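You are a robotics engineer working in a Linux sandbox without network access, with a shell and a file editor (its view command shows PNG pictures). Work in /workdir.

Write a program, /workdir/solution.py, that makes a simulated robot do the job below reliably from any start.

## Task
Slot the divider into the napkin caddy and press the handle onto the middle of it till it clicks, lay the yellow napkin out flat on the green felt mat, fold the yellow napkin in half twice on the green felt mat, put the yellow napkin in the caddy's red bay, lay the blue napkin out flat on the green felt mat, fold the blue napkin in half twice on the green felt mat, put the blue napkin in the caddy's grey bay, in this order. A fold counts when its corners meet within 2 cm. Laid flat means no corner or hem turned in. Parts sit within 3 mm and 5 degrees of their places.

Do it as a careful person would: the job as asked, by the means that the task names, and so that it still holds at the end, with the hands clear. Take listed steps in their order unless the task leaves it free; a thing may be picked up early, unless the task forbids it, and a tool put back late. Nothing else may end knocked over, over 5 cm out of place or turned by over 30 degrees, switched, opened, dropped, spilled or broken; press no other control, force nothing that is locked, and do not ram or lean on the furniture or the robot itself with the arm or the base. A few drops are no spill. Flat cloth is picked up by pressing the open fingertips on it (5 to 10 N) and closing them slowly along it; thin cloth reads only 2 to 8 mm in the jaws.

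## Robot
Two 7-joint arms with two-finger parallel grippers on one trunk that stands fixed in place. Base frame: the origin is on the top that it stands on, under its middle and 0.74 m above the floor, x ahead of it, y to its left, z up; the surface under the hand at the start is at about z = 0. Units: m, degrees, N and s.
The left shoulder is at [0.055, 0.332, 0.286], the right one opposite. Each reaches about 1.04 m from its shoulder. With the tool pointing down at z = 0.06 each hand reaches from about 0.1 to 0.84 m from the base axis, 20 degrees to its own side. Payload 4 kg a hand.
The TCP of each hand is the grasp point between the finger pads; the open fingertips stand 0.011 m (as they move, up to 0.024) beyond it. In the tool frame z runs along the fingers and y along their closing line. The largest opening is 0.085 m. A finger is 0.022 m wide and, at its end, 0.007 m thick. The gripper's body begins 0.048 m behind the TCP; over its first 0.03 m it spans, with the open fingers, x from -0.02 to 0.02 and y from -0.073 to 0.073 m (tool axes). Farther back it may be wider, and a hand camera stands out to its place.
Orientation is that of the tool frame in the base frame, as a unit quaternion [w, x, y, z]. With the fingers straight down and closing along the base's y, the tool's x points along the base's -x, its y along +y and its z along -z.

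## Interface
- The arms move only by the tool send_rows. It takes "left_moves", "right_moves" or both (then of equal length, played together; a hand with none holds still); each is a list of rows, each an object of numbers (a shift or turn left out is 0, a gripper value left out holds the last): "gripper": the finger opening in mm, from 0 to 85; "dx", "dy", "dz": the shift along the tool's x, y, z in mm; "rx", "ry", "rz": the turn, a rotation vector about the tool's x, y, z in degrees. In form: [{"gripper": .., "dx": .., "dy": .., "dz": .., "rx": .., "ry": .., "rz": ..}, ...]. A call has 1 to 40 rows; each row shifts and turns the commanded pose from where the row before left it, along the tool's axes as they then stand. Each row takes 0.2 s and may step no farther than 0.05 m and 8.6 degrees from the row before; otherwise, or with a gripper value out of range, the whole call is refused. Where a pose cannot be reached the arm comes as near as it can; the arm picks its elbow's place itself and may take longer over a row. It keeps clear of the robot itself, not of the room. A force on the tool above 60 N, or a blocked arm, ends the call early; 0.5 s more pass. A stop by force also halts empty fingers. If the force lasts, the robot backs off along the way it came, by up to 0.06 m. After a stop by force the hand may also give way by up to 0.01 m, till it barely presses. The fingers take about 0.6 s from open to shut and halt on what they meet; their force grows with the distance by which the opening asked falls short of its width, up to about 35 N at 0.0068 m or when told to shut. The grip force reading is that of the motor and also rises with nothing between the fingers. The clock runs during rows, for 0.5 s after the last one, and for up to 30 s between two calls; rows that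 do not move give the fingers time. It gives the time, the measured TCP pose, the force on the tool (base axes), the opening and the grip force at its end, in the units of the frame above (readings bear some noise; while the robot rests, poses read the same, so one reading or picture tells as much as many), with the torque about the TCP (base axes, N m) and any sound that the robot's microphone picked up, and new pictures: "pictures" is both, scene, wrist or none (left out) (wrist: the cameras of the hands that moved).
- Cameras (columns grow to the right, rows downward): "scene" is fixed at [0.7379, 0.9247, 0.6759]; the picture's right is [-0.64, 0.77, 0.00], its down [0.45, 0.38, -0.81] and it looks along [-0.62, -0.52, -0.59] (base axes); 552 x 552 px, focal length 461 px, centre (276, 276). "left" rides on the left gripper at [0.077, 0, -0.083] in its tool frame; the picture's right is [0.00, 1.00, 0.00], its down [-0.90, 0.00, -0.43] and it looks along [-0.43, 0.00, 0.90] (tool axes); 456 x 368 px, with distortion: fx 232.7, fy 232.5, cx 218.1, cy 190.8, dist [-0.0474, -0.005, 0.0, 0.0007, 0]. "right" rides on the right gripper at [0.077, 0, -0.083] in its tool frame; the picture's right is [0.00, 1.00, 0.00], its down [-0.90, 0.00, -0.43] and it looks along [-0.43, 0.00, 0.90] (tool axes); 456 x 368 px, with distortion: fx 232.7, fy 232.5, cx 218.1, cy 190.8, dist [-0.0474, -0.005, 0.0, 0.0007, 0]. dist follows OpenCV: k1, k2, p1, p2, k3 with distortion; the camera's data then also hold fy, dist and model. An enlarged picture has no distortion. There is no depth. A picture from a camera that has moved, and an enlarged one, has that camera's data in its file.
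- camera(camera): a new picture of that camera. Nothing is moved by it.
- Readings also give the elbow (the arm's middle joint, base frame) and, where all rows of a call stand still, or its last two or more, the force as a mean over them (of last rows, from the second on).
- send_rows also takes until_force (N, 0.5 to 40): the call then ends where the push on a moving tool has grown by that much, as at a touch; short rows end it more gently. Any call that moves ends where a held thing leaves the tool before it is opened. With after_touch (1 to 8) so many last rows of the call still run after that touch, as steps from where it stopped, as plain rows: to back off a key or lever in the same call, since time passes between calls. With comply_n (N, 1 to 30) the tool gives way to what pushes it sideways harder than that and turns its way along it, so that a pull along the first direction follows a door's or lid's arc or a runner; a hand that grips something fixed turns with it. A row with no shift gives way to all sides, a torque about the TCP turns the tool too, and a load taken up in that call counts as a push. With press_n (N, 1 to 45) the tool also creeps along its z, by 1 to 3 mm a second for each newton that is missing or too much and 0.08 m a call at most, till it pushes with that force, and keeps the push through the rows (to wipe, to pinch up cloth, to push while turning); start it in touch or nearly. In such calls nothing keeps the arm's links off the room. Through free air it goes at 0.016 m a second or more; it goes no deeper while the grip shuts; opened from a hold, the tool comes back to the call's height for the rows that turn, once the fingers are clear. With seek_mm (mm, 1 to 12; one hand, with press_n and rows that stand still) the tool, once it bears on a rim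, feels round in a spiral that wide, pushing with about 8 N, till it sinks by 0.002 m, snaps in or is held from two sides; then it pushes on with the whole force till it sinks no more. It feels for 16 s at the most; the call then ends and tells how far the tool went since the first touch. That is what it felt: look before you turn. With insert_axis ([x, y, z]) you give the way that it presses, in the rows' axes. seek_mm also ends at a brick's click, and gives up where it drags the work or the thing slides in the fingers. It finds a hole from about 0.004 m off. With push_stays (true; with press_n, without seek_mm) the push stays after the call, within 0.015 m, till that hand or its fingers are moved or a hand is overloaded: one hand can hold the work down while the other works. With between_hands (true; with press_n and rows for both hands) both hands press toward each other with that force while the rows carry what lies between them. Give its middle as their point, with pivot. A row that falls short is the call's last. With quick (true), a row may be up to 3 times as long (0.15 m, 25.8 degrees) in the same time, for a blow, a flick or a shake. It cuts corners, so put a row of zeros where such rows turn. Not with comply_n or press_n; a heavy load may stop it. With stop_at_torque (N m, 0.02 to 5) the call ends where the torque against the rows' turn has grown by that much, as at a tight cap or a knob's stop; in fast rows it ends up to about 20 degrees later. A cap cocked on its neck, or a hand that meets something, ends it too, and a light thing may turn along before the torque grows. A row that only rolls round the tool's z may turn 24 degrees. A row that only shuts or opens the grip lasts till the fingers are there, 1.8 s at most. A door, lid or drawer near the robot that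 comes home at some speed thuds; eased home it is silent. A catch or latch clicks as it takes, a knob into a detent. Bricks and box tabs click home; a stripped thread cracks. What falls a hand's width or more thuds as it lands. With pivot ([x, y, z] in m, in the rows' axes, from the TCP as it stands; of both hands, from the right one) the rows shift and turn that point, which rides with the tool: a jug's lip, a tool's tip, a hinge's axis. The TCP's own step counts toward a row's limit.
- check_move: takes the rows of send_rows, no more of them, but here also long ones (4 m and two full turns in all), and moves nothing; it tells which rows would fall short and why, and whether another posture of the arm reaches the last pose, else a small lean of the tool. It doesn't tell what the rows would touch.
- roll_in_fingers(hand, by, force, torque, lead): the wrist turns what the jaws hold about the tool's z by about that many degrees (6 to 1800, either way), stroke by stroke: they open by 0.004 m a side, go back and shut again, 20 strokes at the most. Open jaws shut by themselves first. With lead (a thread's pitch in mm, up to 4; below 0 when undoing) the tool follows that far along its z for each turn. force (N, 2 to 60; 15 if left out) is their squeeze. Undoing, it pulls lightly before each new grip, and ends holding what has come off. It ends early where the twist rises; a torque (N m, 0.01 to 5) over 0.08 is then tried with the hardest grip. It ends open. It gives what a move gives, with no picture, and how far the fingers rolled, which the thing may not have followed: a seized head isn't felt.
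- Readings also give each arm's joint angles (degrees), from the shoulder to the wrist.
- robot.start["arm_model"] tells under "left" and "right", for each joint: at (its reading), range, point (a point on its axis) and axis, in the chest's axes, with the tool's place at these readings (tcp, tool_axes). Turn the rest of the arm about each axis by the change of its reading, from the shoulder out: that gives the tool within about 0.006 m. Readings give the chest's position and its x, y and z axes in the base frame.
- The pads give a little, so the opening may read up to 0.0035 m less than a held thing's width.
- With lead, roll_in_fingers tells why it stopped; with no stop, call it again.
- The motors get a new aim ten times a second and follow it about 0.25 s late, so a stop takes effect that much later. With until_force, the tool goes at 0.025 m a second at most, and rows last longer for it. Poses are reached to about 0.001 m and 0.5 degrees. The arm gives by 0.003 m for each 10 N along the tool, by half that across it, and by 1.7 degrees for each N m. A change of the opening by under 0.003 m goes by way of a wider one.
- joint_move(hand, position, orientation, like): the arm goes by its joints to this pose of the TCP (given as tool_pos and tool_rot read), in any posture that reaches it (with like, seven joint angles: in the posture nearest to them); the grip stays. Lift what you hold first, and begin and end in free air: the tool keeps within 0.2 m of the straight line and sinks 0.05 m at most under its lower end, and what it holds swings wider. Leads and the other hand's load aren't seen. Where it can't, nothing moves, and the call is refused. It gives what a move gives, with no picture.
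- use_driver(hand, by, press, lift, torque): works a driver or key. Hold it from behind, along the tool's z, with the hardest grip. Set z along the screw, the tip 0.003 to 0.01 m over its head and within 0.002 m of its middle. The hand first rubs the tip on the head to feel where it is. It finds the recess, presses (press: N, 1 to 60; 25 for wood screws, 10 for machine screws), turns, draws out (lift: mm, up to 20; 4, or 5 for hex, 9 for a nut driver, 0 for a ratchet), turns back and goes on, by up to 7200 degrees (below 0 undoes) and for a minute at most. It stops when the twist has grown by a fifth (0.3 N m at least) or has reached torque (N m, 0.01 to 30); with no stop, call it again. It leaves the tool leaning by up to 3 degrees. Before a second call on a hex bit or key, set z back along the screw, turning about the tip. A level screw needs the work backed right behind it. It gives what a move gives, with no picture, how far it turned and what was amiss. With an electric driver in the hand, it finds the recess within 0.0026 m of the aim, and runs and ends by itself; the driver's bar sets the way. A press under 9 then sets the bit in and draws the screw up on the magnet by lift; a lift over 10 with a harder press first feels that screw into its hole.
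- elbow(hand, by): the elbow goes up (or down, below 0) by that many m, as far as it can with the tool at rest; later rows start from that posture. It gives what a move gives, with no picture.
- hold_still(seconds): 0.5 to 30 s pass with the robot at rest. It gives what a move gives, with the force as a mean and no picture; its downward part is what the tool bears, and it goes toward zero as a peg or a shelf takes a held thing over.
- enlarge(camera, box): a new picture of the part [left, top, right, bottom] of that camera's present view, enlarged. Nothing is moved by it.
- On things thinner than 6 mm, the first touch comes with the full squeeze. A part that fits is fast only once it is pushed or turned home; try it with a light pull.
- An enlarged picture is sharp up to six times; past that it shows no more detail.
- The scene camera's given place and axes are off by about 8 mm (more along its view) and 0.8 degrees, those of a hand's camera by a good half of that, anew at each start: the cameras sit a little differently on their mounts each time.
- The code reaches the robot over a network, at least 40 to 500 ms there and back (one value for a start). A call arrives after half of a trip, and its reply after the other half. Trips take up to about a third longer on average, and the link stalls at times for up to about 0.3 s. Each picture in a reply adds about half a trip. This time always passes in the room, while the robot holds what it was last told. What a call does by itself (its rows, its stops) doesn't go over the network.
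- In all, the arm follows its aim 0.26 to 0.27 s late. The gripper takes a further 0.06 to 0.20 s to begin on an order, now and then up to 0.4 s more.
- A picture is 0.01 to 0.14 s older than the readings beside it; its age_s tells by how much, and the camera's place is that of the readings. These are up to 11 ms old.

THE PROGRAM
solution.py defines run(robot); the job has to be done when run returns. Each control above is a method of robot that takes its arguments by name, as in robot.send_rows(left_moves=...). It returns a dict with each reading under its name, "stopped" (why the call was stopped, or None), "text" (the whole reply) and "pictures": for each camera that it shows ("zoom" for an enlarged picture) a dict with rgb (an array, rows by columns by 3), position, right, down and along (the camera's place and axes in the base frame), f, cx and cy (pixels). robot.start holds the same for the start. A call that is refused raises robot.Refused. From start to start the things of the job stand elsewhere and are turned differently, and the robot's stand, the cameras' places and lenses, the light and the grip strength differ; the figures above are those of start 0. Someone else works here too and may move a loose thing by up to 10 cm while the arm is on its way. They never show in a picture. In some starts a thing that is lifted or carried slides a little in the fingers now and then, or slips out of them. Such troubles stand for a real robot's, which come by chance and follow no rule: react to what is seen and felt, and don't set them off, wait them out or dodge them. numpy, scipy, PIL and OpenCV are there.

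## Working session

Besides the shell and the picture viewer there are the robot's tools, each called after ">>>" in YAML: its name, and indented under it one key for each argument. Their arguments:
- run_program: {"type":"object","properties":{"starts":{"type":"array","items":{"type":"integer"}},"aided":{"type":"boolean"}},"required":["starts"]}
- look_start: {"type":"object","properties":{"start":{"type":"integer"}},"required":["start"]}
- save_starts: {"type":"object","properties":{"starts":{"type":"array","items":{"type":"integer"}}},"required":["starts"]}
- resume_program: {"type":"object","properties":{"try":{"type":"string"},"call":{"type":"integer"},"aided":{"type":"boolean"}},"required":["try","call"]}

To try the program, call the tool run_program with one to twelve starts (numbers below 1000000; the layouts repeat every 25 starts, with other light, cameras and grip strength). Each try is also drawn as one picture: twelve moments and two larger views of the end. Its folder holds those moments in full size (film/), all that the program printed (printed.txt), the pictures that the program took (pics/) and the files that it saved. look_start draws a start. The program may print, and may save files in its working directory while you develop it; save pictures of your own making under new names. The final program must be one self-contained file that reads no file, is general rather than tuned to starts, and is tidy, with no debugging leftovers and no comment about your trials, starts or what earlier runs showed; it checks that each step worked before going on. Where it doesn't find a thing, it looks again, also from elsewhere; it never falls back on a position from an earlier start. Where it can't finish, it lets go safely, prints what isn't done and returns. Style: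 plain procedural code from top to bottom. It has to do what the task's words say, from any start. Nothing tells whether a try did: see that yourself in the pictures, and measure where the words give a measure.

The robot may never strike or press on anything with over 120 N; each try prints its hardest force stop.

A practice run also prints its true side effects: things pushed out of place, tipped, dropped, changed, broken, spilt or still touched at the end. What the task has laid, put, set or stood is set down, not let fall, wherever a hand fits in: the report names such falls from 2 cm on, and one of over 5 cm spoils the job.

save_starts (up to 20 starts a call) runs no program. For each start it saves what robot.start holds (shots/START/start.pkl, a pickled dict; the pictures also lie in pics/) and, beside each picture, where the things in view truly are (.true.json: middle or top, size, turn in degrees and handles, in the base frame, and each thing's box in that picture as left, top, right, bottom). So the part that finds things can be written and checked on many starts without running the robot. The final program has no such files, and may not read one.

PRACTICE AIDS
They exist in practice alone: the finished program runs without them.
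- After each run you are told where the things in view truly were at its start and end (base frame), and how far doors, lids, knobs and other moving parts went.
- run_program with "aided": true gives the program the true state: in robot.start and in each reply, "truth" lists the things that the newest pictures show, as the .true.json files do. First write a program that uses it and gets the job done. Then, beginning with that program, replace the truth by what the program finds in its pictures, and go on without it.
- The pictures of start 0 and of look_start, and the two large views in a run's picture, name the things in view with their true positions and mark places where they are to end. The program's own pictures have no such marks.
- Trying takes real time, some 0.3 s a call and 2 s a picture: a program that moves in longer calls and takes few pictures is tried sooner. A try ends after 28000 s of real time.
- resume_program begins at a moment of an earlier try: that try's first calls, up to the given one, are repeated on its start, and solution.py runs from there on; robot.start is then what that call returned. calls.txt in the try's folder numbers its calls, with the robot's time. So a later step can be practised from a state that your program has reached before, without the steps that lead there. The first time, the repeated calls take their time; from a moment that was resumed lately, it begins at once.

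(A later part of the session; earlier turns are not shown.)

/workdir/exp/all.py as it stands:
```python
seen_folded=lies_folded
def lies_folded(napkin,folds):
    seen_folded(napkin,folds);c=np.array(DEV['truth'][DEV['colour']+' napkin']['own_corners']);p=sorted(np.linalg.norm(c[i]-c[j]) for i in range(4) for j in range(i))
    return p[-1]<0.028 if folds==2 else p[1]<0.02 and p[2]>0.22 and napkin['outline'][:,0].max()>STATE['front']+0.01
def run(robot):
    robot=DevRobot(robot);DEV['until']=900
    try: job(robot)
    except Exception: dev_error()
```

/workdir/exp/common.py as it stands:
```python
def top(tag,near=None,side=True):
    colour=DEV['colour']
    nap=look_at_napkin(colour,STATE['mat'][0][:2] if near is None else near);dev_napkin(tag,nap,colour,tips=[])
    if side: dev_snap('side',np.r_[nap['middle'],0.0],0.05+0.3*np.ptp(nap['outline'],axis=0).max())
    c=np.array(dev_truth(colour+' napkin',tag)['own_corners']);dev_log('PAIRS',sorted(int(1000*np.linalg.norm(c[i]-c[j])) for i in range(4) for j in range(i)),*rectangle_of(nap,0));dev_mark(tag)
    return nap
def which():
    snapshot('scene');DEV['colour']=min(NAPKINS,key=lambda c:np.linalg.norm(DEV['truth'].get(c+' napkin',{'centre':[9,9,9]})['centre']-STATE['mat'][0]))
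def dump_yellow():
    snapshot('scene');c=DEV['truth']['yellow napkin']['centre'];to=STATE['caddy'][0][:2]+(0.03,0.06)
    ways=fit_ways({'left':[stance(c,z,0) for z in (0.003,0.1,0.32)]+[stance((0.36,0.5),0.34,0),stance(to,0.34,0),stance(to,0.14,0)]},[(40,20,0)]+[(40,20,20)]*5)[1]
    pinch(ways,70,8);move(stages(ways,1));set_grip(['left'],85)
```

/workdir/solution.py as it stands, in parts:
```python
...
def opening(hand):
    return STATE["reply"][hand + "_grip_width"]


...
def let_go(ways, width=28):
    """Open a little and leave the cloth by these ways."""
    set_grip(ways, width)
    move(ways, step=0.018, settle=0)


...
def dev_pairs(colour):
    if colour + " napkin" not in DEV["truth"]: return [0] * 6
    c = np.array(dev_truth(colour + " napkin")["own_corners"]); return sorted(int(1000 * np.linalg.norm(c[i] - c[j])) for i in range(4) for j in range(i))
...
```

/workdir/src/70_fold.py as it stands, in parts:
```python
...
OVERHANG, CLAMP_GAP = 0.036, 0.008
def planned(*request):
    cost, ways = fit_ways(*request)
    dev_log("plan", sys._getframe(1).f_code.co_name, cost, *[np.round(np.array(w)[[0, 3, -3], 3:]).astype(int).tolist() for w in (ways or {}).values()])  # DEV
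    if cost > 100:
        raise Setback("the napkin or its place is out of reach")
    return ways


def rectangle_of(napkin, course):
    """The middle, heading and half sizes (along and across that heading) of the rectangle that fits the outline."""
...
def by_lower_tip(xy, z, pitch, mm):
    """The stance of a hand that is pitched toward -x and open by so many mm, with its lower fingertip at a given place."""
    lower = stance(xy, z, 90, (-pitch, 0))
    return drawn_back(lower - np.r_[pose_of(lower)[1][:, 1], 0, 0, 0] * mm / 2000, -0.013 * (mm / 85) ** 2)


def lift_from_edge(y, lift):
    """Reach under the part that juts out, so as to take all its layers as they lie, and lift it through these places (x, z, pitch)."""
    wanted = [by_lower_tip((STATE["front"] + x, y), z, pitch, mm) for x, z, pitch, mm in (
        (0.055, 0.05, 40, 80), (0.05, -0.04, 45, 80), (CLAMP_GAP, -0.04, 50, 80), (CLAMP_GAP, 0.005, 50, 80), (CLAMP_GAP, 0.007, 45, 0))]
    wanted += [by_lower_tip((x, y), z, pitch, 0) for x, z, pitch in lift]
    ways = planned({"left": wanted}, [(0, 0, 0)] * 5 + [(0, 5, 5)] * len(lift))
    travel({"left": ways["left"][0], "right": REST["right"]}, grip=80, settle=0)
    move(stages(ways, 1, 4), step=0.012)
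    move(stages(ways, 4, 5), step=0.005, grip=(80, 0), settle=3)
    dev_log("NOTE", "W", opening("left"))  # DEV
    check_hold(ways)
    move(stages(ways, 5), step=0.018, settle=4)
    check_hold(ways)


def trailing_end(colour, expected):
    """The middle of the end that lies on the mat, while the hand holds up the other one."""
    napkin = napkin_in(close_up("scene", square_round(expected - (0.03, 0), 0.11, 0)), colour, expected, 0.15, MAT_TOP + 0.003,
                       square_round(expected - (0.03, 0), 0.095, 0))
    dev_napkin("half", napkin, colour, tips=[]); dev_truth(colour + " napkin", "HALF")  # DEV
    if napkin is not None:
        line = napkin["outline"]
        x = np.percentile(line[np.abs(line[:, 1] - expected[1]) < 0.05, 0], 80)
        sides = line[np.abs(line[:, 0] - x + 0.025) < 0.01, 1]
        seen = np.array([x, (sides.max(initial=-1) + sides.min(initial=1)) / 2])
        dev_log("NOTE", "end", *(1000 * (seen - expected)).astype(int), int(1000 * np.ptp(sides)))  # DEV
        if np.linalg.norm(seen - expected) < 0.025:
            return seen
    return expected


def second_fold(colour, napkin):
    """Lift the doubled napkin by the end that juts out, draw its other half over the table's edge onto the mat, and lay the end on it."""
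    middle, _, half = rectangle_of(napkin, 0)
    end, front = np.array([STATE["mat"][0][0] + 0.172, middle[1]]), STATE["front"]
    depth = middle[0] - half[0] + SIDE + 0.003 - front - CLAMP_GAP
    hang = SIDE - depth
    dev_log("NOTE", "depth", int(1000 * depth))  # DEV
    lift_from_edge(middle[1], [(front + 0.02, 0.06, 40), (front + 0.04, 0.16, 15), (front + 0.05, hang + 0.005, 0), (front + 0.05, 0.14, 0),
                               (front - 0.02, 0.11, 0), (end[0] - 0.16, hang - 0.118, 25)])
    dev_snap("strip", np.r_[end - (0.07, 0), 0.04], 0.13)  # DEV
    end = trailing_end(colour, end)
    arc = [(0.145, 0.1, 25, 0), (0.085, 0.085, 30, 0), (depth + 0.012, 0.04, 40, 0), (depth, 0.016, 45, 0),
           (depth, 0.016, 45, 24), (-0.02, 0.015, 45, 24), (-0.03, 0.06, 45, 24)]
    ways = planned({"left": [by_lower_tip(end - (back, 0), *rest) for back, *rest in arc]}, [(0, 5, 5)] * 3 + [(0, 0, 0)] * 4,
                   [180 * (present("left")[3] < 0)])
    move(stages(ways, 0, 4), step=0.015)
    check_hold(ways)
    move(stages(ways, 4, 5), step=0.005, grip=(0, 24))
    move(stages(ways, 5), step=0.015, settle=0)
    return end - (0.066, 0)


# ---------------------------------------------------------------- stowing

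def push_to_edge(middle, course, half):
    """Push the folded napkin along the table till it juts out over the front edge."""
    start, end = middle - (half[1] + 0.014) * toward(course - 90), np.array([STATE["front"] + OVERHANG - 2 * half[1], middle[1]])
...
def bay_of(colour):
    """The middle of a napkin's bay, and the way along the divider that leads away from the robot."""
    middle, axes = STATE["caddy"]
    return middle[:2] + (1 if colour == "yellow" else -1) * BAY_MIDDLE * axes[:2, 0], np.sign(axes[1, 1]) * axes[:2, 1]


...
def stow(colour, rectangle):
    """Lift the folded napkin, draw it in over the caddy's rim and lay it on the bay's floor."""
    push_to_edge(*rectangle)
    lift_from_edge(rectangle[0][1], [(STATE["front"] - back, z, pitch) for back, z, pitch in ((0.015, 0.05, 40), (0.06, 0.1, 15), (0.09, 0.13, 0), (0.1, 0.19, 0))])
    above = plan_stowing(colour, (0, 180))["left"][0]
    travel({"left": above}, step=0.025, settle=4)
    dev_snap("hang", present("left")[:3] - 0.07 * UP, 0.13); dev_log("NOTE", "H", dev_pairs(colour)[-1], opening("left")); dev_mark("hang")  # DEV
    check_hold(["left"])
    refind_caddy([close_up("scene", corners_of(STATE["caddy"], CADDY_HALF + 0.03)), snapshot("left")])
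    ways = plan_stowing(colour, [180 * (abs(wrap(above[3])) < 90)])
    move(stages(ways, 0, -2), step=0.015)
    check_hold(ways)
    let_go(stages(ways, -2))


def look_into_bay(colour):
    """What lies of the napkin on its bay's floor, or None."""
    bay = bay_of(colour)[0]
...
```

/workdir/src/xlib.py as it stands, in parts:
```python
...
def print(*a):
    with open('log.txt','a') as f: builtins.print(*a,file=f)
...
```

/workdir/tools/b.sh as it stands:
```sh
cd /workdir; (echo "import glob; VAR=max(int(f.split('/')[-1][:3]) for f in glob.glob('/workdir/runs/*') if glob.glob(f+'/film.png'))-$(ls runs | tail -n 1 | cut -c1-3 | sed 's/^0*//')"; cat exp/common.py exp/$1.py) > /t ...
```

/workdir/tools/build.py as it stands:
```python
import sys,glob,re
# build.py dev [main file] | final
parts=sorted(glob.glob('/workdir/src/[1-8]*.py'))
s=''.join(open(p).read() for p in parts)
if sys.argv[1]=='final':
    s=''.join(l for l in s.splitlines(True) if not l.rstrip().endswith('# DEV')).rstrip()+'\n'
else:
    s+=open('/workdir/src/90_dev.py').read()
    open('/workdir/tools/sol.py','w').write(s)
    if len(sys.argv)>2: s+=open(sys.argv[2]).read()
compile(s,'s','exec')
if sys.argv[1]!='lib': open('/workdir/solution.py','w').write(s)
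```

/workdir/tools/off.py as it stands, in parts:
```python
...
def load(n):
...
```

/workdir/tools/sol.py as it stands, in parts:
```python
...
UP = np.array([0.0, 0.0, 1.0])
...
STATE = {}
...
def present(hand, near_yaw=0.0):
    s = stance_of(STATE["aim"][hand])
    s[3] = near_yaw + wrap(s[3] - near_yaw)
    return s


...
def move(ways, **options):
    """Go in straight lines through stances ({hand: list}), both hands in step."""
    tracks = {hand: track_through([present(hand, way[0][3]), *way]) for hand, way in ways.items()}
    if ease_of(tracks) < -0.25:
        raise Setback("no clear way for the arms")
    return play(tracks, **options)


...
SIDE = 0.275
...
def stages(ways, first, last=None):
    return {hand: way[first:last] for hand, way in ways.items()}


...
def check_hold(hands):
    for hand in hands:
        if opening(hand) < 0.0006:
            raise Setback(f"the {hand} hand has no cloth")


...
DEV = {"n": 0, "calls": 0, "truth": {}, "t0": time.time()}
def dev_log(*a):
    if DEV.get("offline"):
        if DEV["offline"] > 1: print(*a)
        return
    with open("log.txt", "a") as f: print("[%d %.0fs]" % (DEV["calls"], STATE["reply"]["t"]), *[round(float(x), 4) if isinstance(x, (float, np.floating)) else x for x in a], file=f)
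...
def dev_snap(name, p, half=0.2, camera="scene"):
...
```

```bash
cd /workdir && cat src/30_survey.py; grep -n "^def " src/20_vision.py; cat tools/sum.py
```

```text
# ---------------------------------------------------------------- finding the mat and the caddy's parts

# Half sizes. The caddy's x points to its red bay; the divider's and the handle's z point up when they are in place.
MAT_HALF = np.array([0.183, 0.173, MAT_TOP / 2])
CADDY_HALF = np.array([0.185, 0.095, 0.02])
DIVIDER_HALF = np.array([0.107, 0.0035, 0.035])
HANDLE_HALF = np.array([0.045, 0.011, 0.011])
BAY_HALF, BAY_MIDDLE, FLOOR, RIM = 0.0875, 0.0905, 0.006, 0.04
LYING = (0.02, 0.02, 0, 0, 0, 10)
MAT_LOOKOUTS = [(0.27, 0.4), (0.3, 0.2), (0.25, 0.6)]


def felt_ends(inner, outer):
    return coloured(inner, "felt") & coloured(outer, "table") & (outer.sum(-1) > 1.5 * inner.sum(-1))


def wood_ends(inner, outer):
    return coloured(inner, "wood") & (coloured(outer, "table") | coloured(outer, "felt") | coloured(outer, "red"))


def mat_edges(eye):
    return box_outline(MAT_HALF, eye, felt_ends)


def divider_edges(eye):
    return box_outline(DIVIDER_HALF, eye, wood_ends)


def caddy_edges(eye):
    """The caddy's outline, and the lines where its walls hide or meet the bays' floors."""
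    edges, inside = box_outline(CADDY_HALF, eye, wood_ends), CADDY_HALF - 0.007
    for outward in np.array([[1, 0, 0], [-1, 0, 0], [0, 1, 0], [0, -1, 0]]):
        middle, along = outward * inside, np.cross(UP, outward) * (inside - 0.012)
        middle[2] = (RIM if (eye - middle) @ outward > 0 else FLOOR) - CADDY_HALF[2]
        edges.append((middle - along, middle + along, -outward, wood_ends))
    return edges


def rough_mat(view):
    a, b, _ = MAT_HALF
    pose, score = find_shape(view, [("felt", MAT_TOP, [(0, 0, a + 0.03, b + 0.03, -1), (0, 0, a, b, 1)])], (0.2, 0.35), 0.35, 90, 0.005)
    return (pose[0] + MAT_HALF * UP, turn("z", wrap(heading(pose[1][:, 0]), 90))) if score > 0.4 else None


def rough_caddy(view):
    a, b, _ = CADDY_HALF
    rim = [(0, 0, a + 0.04, b + 0.04, -0.4), (0, 0, a + 0.02, b + 0.02, 0), (0, 0, a, b, 1), (0, 0, a - 0.009, b - 0.009, 0)]
    floor = [(0, 0, a + 0.03, b + 0.03, -0.3), (BAY_MIDDLE, 0, BAY_HALF, BAY_HALF, 0.3)]
    pose, score = find_shape(view, [("wood", RIM, rim), ("red", FLOOR, floor)], STATE["mat"][0], 0.45, cell=0.004)
    dev_log("rough caddy", pose[0], heading(pose[1][:, 0]), score)  # DEV
    return (pose[0] + CADDY_HALF * UP, pose[1]) if score > 0.4 else None


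def table_front(views):
    """The x of the table's front edge: where, ahead of the mat, its bright top gives way to the floor."""
    middle, found = STATE["mat"][0], []
    xs = middle[0] + np.arange(0.19, 0.32, 0.001)
    for view in (view for view in views if view["camera"] in HANDS):
        rgb, seen = sample(view, np.stack(np.broadcast_arrays(xs, middle[1] + np.linspace(-0.15, 0.1, 11)[:, None], 0.0), -1))
        fall = (rgb[:, :-6] - rgb[:, 6:]).sum(-1) * (seen[:, :-6] & seen[:, 6:] & coloured(rgb[:, :-6], "table"))
        found += list(xs[fall.argmax(1) + 3][fall.max(1) > 40])
    if len(found) < 10:
        raise Setback("the table's edge is not in sight")
    return np.percentile(found, 65)


def look_down(hand, target, height, yaw=None):
    """A picture from above a point, with the other hand out of the way."""
    aside = REST[OTHER[hand]]
    travel({hand: viewpoint(hand, target, height, yaw, aside), OTHER[hand]: aside}, settle=4, grip=85)
    return snapshot(hand)


def search(rough, view, places, name):
    """Find a thing roughly in a picture, or else in pictures from above other places."""
    pose = rough(view)
    for place in places:
        if pose is None:
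            pose = rough(look_down("left", place, 0.48))
    if pose is None:
        raise Setback(f"the {name} is not in sight")
    return pose


def note_caddy(pose):
    """Keep the caddy's pose, and the room that it and the parts fitted so far take up."""
    STATE["caddy"] = pose
    STATE["obstacles"] = [(pose[0] + z * UP, pose[1], np.array(half)) for z, half in (
        (0, CADDY_HALF), (0.021, DIVIDER_HALF[[1, 0, 2]]), (0.055, HANDLE_HALF[[1, 0, 2]]))][:1 + STATE["fitted"]]


def survey():
    """Find the mat, the table's edge and the caddy, and calibrate the cameras on their edges."""
    travel(REST, grip=85)
    STATE["mount"] = dict.fromkeys(CAMERAS, np.zeros(6))
    scene = snapshot("scene")
    STATE["mat"] = from_afar = search(rough_mat, scene, MAT_LOOKOUTS, "green mat")
    middle = from_afar[0][:2]
    views = [scene] + [look_down(hand, middle + offset, height, yaw) for hand, offset, height, yaw in (
        ("right", (0, 0), 0.42, 150), ("right", (0, 0), 0.36, 70), ("right", (0.06, -0.06), 0.3, -20),
        ("left", (0.1, 0.08), 0.28, -45), ("left", (0, 0), 0.46, -90))]
    STATE["mat"] = search(rough_mat, views[-1], MAT_LOOKOUTS, "green mat")
    sights = [scene["axes"] @ unit(pose[0] - scene["pos"]) for pose in (STATE["mat"], from_afar)]
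    STATE["mount"]["scene"] = np.r_[0, 0, 0, np.cross(*sights)]
    lookouts = middle + np.array([[0, 0.3], [-0.15, 0.3], [0.1, -0.2]])
    views.append(look_down("left", search(rough_caddy, scene, lookouts, "caddy")[0], 0.36, -90))
    caddy = search(rough_caddy, views[-1], lookouts, "caddy")
    views += [look_down("left", *look) for look in ((middle + (0.05, 0.1), 0.42, 10), (caddy[0], 0.3, 90), (middle + (0.03, 0.1), 0.42, 170))]
    (mat, mat_share), (caddy, caddy_share) = fit_things(
        views, [(mat_edges, STATE["mat"], LYING), (caddy_edges, caddy, LYING)], (0.035, 0.012, 0.004), calibrate=True)
    dev_log("survey", mat[0], mat_share, caddy[0], heading(caddy[1][:, 0]), caddy_share)  # DEV
    if mat_share < 0.33 or caddy_share < 0.28:
        raise Setback("the pictures do not agree on the mat and the caddy")
    STATE["mat"] = mat
    for camera in STATE["gain"]:
        samples = [sample(view, level_grid(mat[0], 0.16, MAT_TOP, 0.005)) for view in views if view["camera"] == camera]
        STATE["gain"][camera] = FELT / np.concatenate([rgb[seen & coloured(rgb, "felt")] for rgb, seen in samples] + [[FELT]]).mean(0)
    STATE["front"] = table_front(views)
    dev_log(STATE["gain"], "front", STATE["front"] - mat[0][0])  # DEV
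    note_caddy(caddy)


def begin(robot):
    start = robot.start
    STATE.clear()
    STATE.update(robot=robot, reply=start, obstacles=[], front=np.inf, fitted=0, heard="", grip=dict.fromkeys(HANDS, 85),
                 mount=dict.fromkeys(CAMERAS, np.zeros(6)), gain=dict.fromkeys(CAMERAS, 1.0))
    STATE["shoulder"] = {hand: np.r_[start["arm_model"][hand]["point"][0][:2], 0] + start["chest position"] for hand in HANDS}
    STATE["aim"] = {hand: measured(hand) for hand in HANDS}
    STATE["lens"] = {camera: view_of(picture, camera) for camera, picture in start["pictures"].items()}


11:def balanced(rgb, camera):
15:def view_of(picture, camera):
38:def mounted(view, error):
44:def project(view, points):
54:def rays(view, pixels):
60:def on_level(view, pixels, z):
65:def sample(view, points):
72:def outline_mask(view, points):
77:def level_grid(middle, half, z, cell):
82:def chroma(rgb):
87:def coloured(rgb, name):
92:def disc(radius):
96:def opened(mask, radius):
100:def closed(mask, radius):
104:def largest(mask):
109:def snapshot(camera):
115:def close_up(camera, points):
132:def square_round(middle, half, z):
136:def viewpoint(hand, target, height, yaw=None, other=None):
151:def find_shape(view, layers, near, half, period=360, cell=0.003):
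177:def find_edge(view, start, end, outward, is_edge, reach):
204:def box_outline(half, eye, is_edge):
215:def fit_things(views, things, reaches, calibrate=False):
import sys,glob,re,time
P=sys.argv[1] if len(sys.argv)>1 else sorted(glob.glob('/workdir/runs/*'))[-1].split('/')[-1][:3]
print(time.strftime('%T'))
for r in sorted(glob.glob(f'/workdir/runs/{P}*')):
    out=[];last=None
    for l in open(r+'/log.txt'):
        m=re.match(r'\[(\d+) (\d+)s\] (\w+) ?(.*)',l)
        if not m: continue
        c,t,k,rest=m.groups();w=rest.split()
        if k=='share': out.append('|%s:%d%%g%d'%(c,100*float(w[0]),1000*float(w[2])))
        elif k=='choice': out.append(('P' if rest.count('array')==2 else 'T')+('x' if float(w[-1])>=60 else ''))
        elif k=='slide': out.append('S')
        elif k=='blue': out.append('BLUE' if w[0]=='1' else 'YEL')
        elif k=='ERROR': out.append('!'+rest.replace("Setback('the ",'')[:26]+'@'+'>'.join(x.split(':')[0][:8] for x in rest.split(' > ')[-3:]))
        elif k=='NOTE': out.append('{%s}'%rest)
        elif k=='MARK' and w[0] not in('look',): out.append('<%s %s %ss>'%(w[0],c,t))
    print(r.split('start')[-1],' '.join(out))
```

```bash
cd /workdir && python3 - <<'E'
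import re
s=open('src/70_fold.py').read()
a=s.index('def second_fold'); b=s.index('# ---------------------------------------------------------------- stowing')
s=s[:a]+'''def second_fold(colour, napkin):
    """Lift the doubled napkin by the end that juts out, lay its other half on the mat, and bring the held end back over it."""
    def ways_along(arc, slacks):
        return planned({"left": [by_lower_tip(end - (back, 0), *rest) for back, *rest in arc]}, slacks, [180 * (present("left")[3] < 0)])

    middle, _, half = rectangle_of(napkin, 0)
    end, front = np.array([STATE["mat"][0][0] + 0.172, middle[1]]), STATE["front"]
    depth = middle[0] - half[0] + SIDE + 0.003 - front - CLAMP_GAP
    hang = SIDE - depth
    dev_log("NOTE", "depth", int(1000 * depth))  # DEV
    lift_from_edge(middle[1], [(front + 0.02, 0.06, 45), (end[0] + 0.04, 0.16, 20), (end[0] + 0.036, hang + 0.012, 0)])
    dev_snap("strip", present("left")[:3] - 0.12 * UP, 0.16)  # DEV
    arc = [(-0.036, hang, 0, 0), (0.024, hang - 0.012, 5, 0), (0.074, hang - 0.03, 12, 0), (0.164, hang - 0.118, 25, 0)]
    move(ways_along(arc, [(0, 5, 5)] * 4), step=0.015)
    end = trailing_end(colour, end) - (0.003, 0)
    arc = [(0.145, 0.1, 25, 0), (0.085, 0.085, 30, 0), (depth + 0.012, 0.04, 40, 0), (depth, 0.016, 45, 0),
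           (depth, 0.016, 45, 24), (-0.02, 0.015, 45, 24), (-0.03, 0.06, 45, 24)]
    ways = ways_along(arc, [(0, 5, 5)] * 3 + [(0, 0, 0)] * 4)
    move(stages(ways, 0, 4), step=0.015)
    check_hold(ways)
    move(stages(ways, 4, 5), step=0.005, grip=(0, 24))
    move(stages(ways, 5), step=0.015, settle=0)
    return end - (0.066, 0)


'''+s[b:]
s=s.replace("if np.linalg.norm(seen - expected) < 0.025:","if np.linalg.norm(seen - expected) < 0.035:")
open('src/70_fold.py','w').write(s)
E
grep -n "front\|TRUTH" runs/068_start507/log.txt | sed -n '1,1p;$p' | cut -c1-250; grep "TRUTH" runs/068_start507/log.txt | grep "^\[107" | cut -c1-250;  grep "TRUTH" runs/068_start520/log.txt | grep "^\[84" | cut -c1-250; grep front runs/068_start5*/log.txt | awk '{print $NF}' | tr '\n' ' '; cat exp/r1.py; python3 - <<'E'
import pickle,glob
v=pickle.load(open(sorted(glob.glob('/workdir/runs/068_start507/v/*'))[-1],'rb'))
for k,t in v['truth'].items(): print(k,{a:b for a,b in t.items() if a in('centre','yaw','size')})
E
```

```text
4:[21 46s] {'left': array([1.1053, 1.1077, 1.1489]), 'right': array([1.0709, 1.0629, 1.1191]), 'scene': array([1.3158, 1.277 , 1.3082])} front 0.222
48:[141 338s] TRUTH  yellow napkin [[0.414, 0.535, 0.218], [0.415, 0.545, 0.194], [0.419, 0.545, 0.196], [0.41, 0.527, 0.205]] 0.08 0.218 [0.355, 0.547, 0.141]
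[107 267s] TRUTH  yellow napkin [[0.229, 0.353, 0.005], [0.498, 0.343, -0.018], [0.498, 0.351, -0.017], [0.237, 0.352, 0.006]] 0.51 0.016 [0.368, 0.288, 0.003]
[84 240s] TRUTH  yellow napkin [[0.227, 0.352, 0.004], [0.498, 0.349, -0.015], [0.501, 0.352, -0.017], [0.236, 0.353, 0.004]] 0.51 0.013 [0.367, 0.289, 0.002]
0.222 0.222 0.2219 0.222 0.222 0.223 0.221 0.221 def run(robot):
    global OVERHANG
    robot=DevRobot(robot);begin(robot)
    try:
        succeeds(survey);STATE['fitted']=2;note_caddy(STATE['caddy'])
        OVERHANG=(0.03,0.04)[int(robot.start['pictures']['scene']['rgb'].sum())%2];dev_log('NOTE','OV',OVERHANG,os.getcwd())
        for colour in NAPKINS:
            DEV['colour']=colour
            memory={"stage":0,"near":None,"trailed":None,"missed":[],"tried":[],"slides":0};sq=None
            def once():
                near,memory['near']=memory['near'],None
                nap=look_at_napkin(colour,near);memory['near']=nap['middle'];dev_mark('look');return flatten_once(nap,memory)
            while sq is None:
                if STATE['reply']['t']>400: return
                sq=attempt(once)
            def seen(k,near):
                nap=look_at_napkin(colour,near);memory['stage']=k;dev_look(colour,nap,memory);lies_folded(nap,k);return nap
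            nap=seen(1,first_fold(sq));dev_snap('side',np.r_[STATE['front'],nap['middle'][1],0],0.09)
            nap=seen(2,second_fold(rectangle_of(nap,0)[0]))
            stow(colour,rectangle_of(nap,90));dev_bay(colour,look_into_bay(colour))
            if STATE['reply']['t']>300: return
    except Exception: dev_error()
napkin caddy {'centre': [0.258, 0.663, 0.02], 'size': [0.19, 0.37, 0.04], 'yaw': 94.0}
caddy divider {'centre': [0.173, 0.658, 0.044], 'size': [0.214, 0.007, 0.07], 'yaw': 94.0}
caddy handle {'centre': [0.348, 0.669, 0.017], 'size': [0.09, 0.022, 0.022], 'yaw': 104.0}
yellow napkin {'centre': [0.355, 0.547, 0.141]}
green felt mat {'size': [0.346, 0.366], 'yaw': 90.0}
caddy's red bay {'size': [0.176, 0.174], 'yaw': 94.0}
blue napkin {'centre': [0.119, 0.102, 0.016]}
caddy's grey bay {'size': [0.176, 0.174], 'yaw': 94.0}
teal sock {'centre': [0.27, -0.215, 0.004]}
```

```bash
cd /workdir && cat /tmp/m.py | head -40; python3 tools/build.py lib; timeout 500 python3 /tmp/m.py 0 3 5 2>&1 | cut -c1-150 | tail -n 45
```

```text
import sys;sys.path.insert(0,'/workdir/tools')
from mock import *
DEV['offline']=1;DEV['colour']='x';sol.refind_caddy=lambda v:None
sol.dev_log=lambda *a: print(a[1][:6],"%.0f"%a[2],end=' | ') if a[0]=='plan' else None
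for n in map(int,sys.argv[1:]):
    mock(n);STATE['fitted']=2;note_caddy(STATE['caddy']);print('\n',n,end=' ')
    try:
        c=first_fold(flat_middle()+0.136*np.array([[1,1],[-1,1],[-1,-1],[1,-1]]));look_down('left',c,0.46,0)
        sol.trailing_end=lambda c,e:e;sol.rectangle_of=lambda n,k:(n,0,(0.137,0.066));c=second_fold('x',c);look_down('left',c,0.46,0)
        for col in NAPKINS:
            stow(col,(c,90,(0.07,0.068)));travel(REST)
    except Exception: print(err())

 0 first_ 2 | lift_f 1 | ways_a 0 | ways_a 0 | lift_f 0 | plan_s 3 | plan_s 3 | lift_f 0 | plan_s 0 | plan_s 0 | 
 3 first_ 2 | lift_f 1 | ways_a 0 | ways_a 0 | lift_f 0 | plan_s 0 | plan_s 0 | lift_f 0 | plan_s 1 | plan_s 1 | 
 5 first_ 7 | lift_f 0 | ways_a 1 | ways_a 0 | lift_f 2 | plan_s 0 | plan_s 0 | lift_f 2 | plan_s 1 | plan_s 1 | 
```

```bash
cd /workdir && python3 - <<'E'
s=open('src/70_fold.py').read()
s=s.replace('''    move(stages(ways, 0, -2), step=0.015)
    check_hold(ways)
    let_go(stages(ways, -2))


def look_into''','''    move(stages(ways, 0, -2), step=0.015)
    dev_snap("laid", np.r_[bay_of(colour)[0], 0.02], 0.12); dev_log("NOTE", "L", dev_pairs(colour)[-1])  # DEV
    check_hold(ways)
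    let_go(stages(ways, -2))


def look_into''')
s=s.replace('''    dev_log("NOTE", "W", opening("left"))  # DEV''','''    dev_log("NOTE", "W", opening("left")); dev_snap("shut", [STATE["front"], y, 0], 0.09)  # DEV''')
open('src/70_fold.py','w').write(s)
E
sed -i 's/=900/=950/' exp/all.py; bash tools/b.sh all; python3 -m pyflakes solution.py 2>/dev/null | head
```

```text
00:19:46
```

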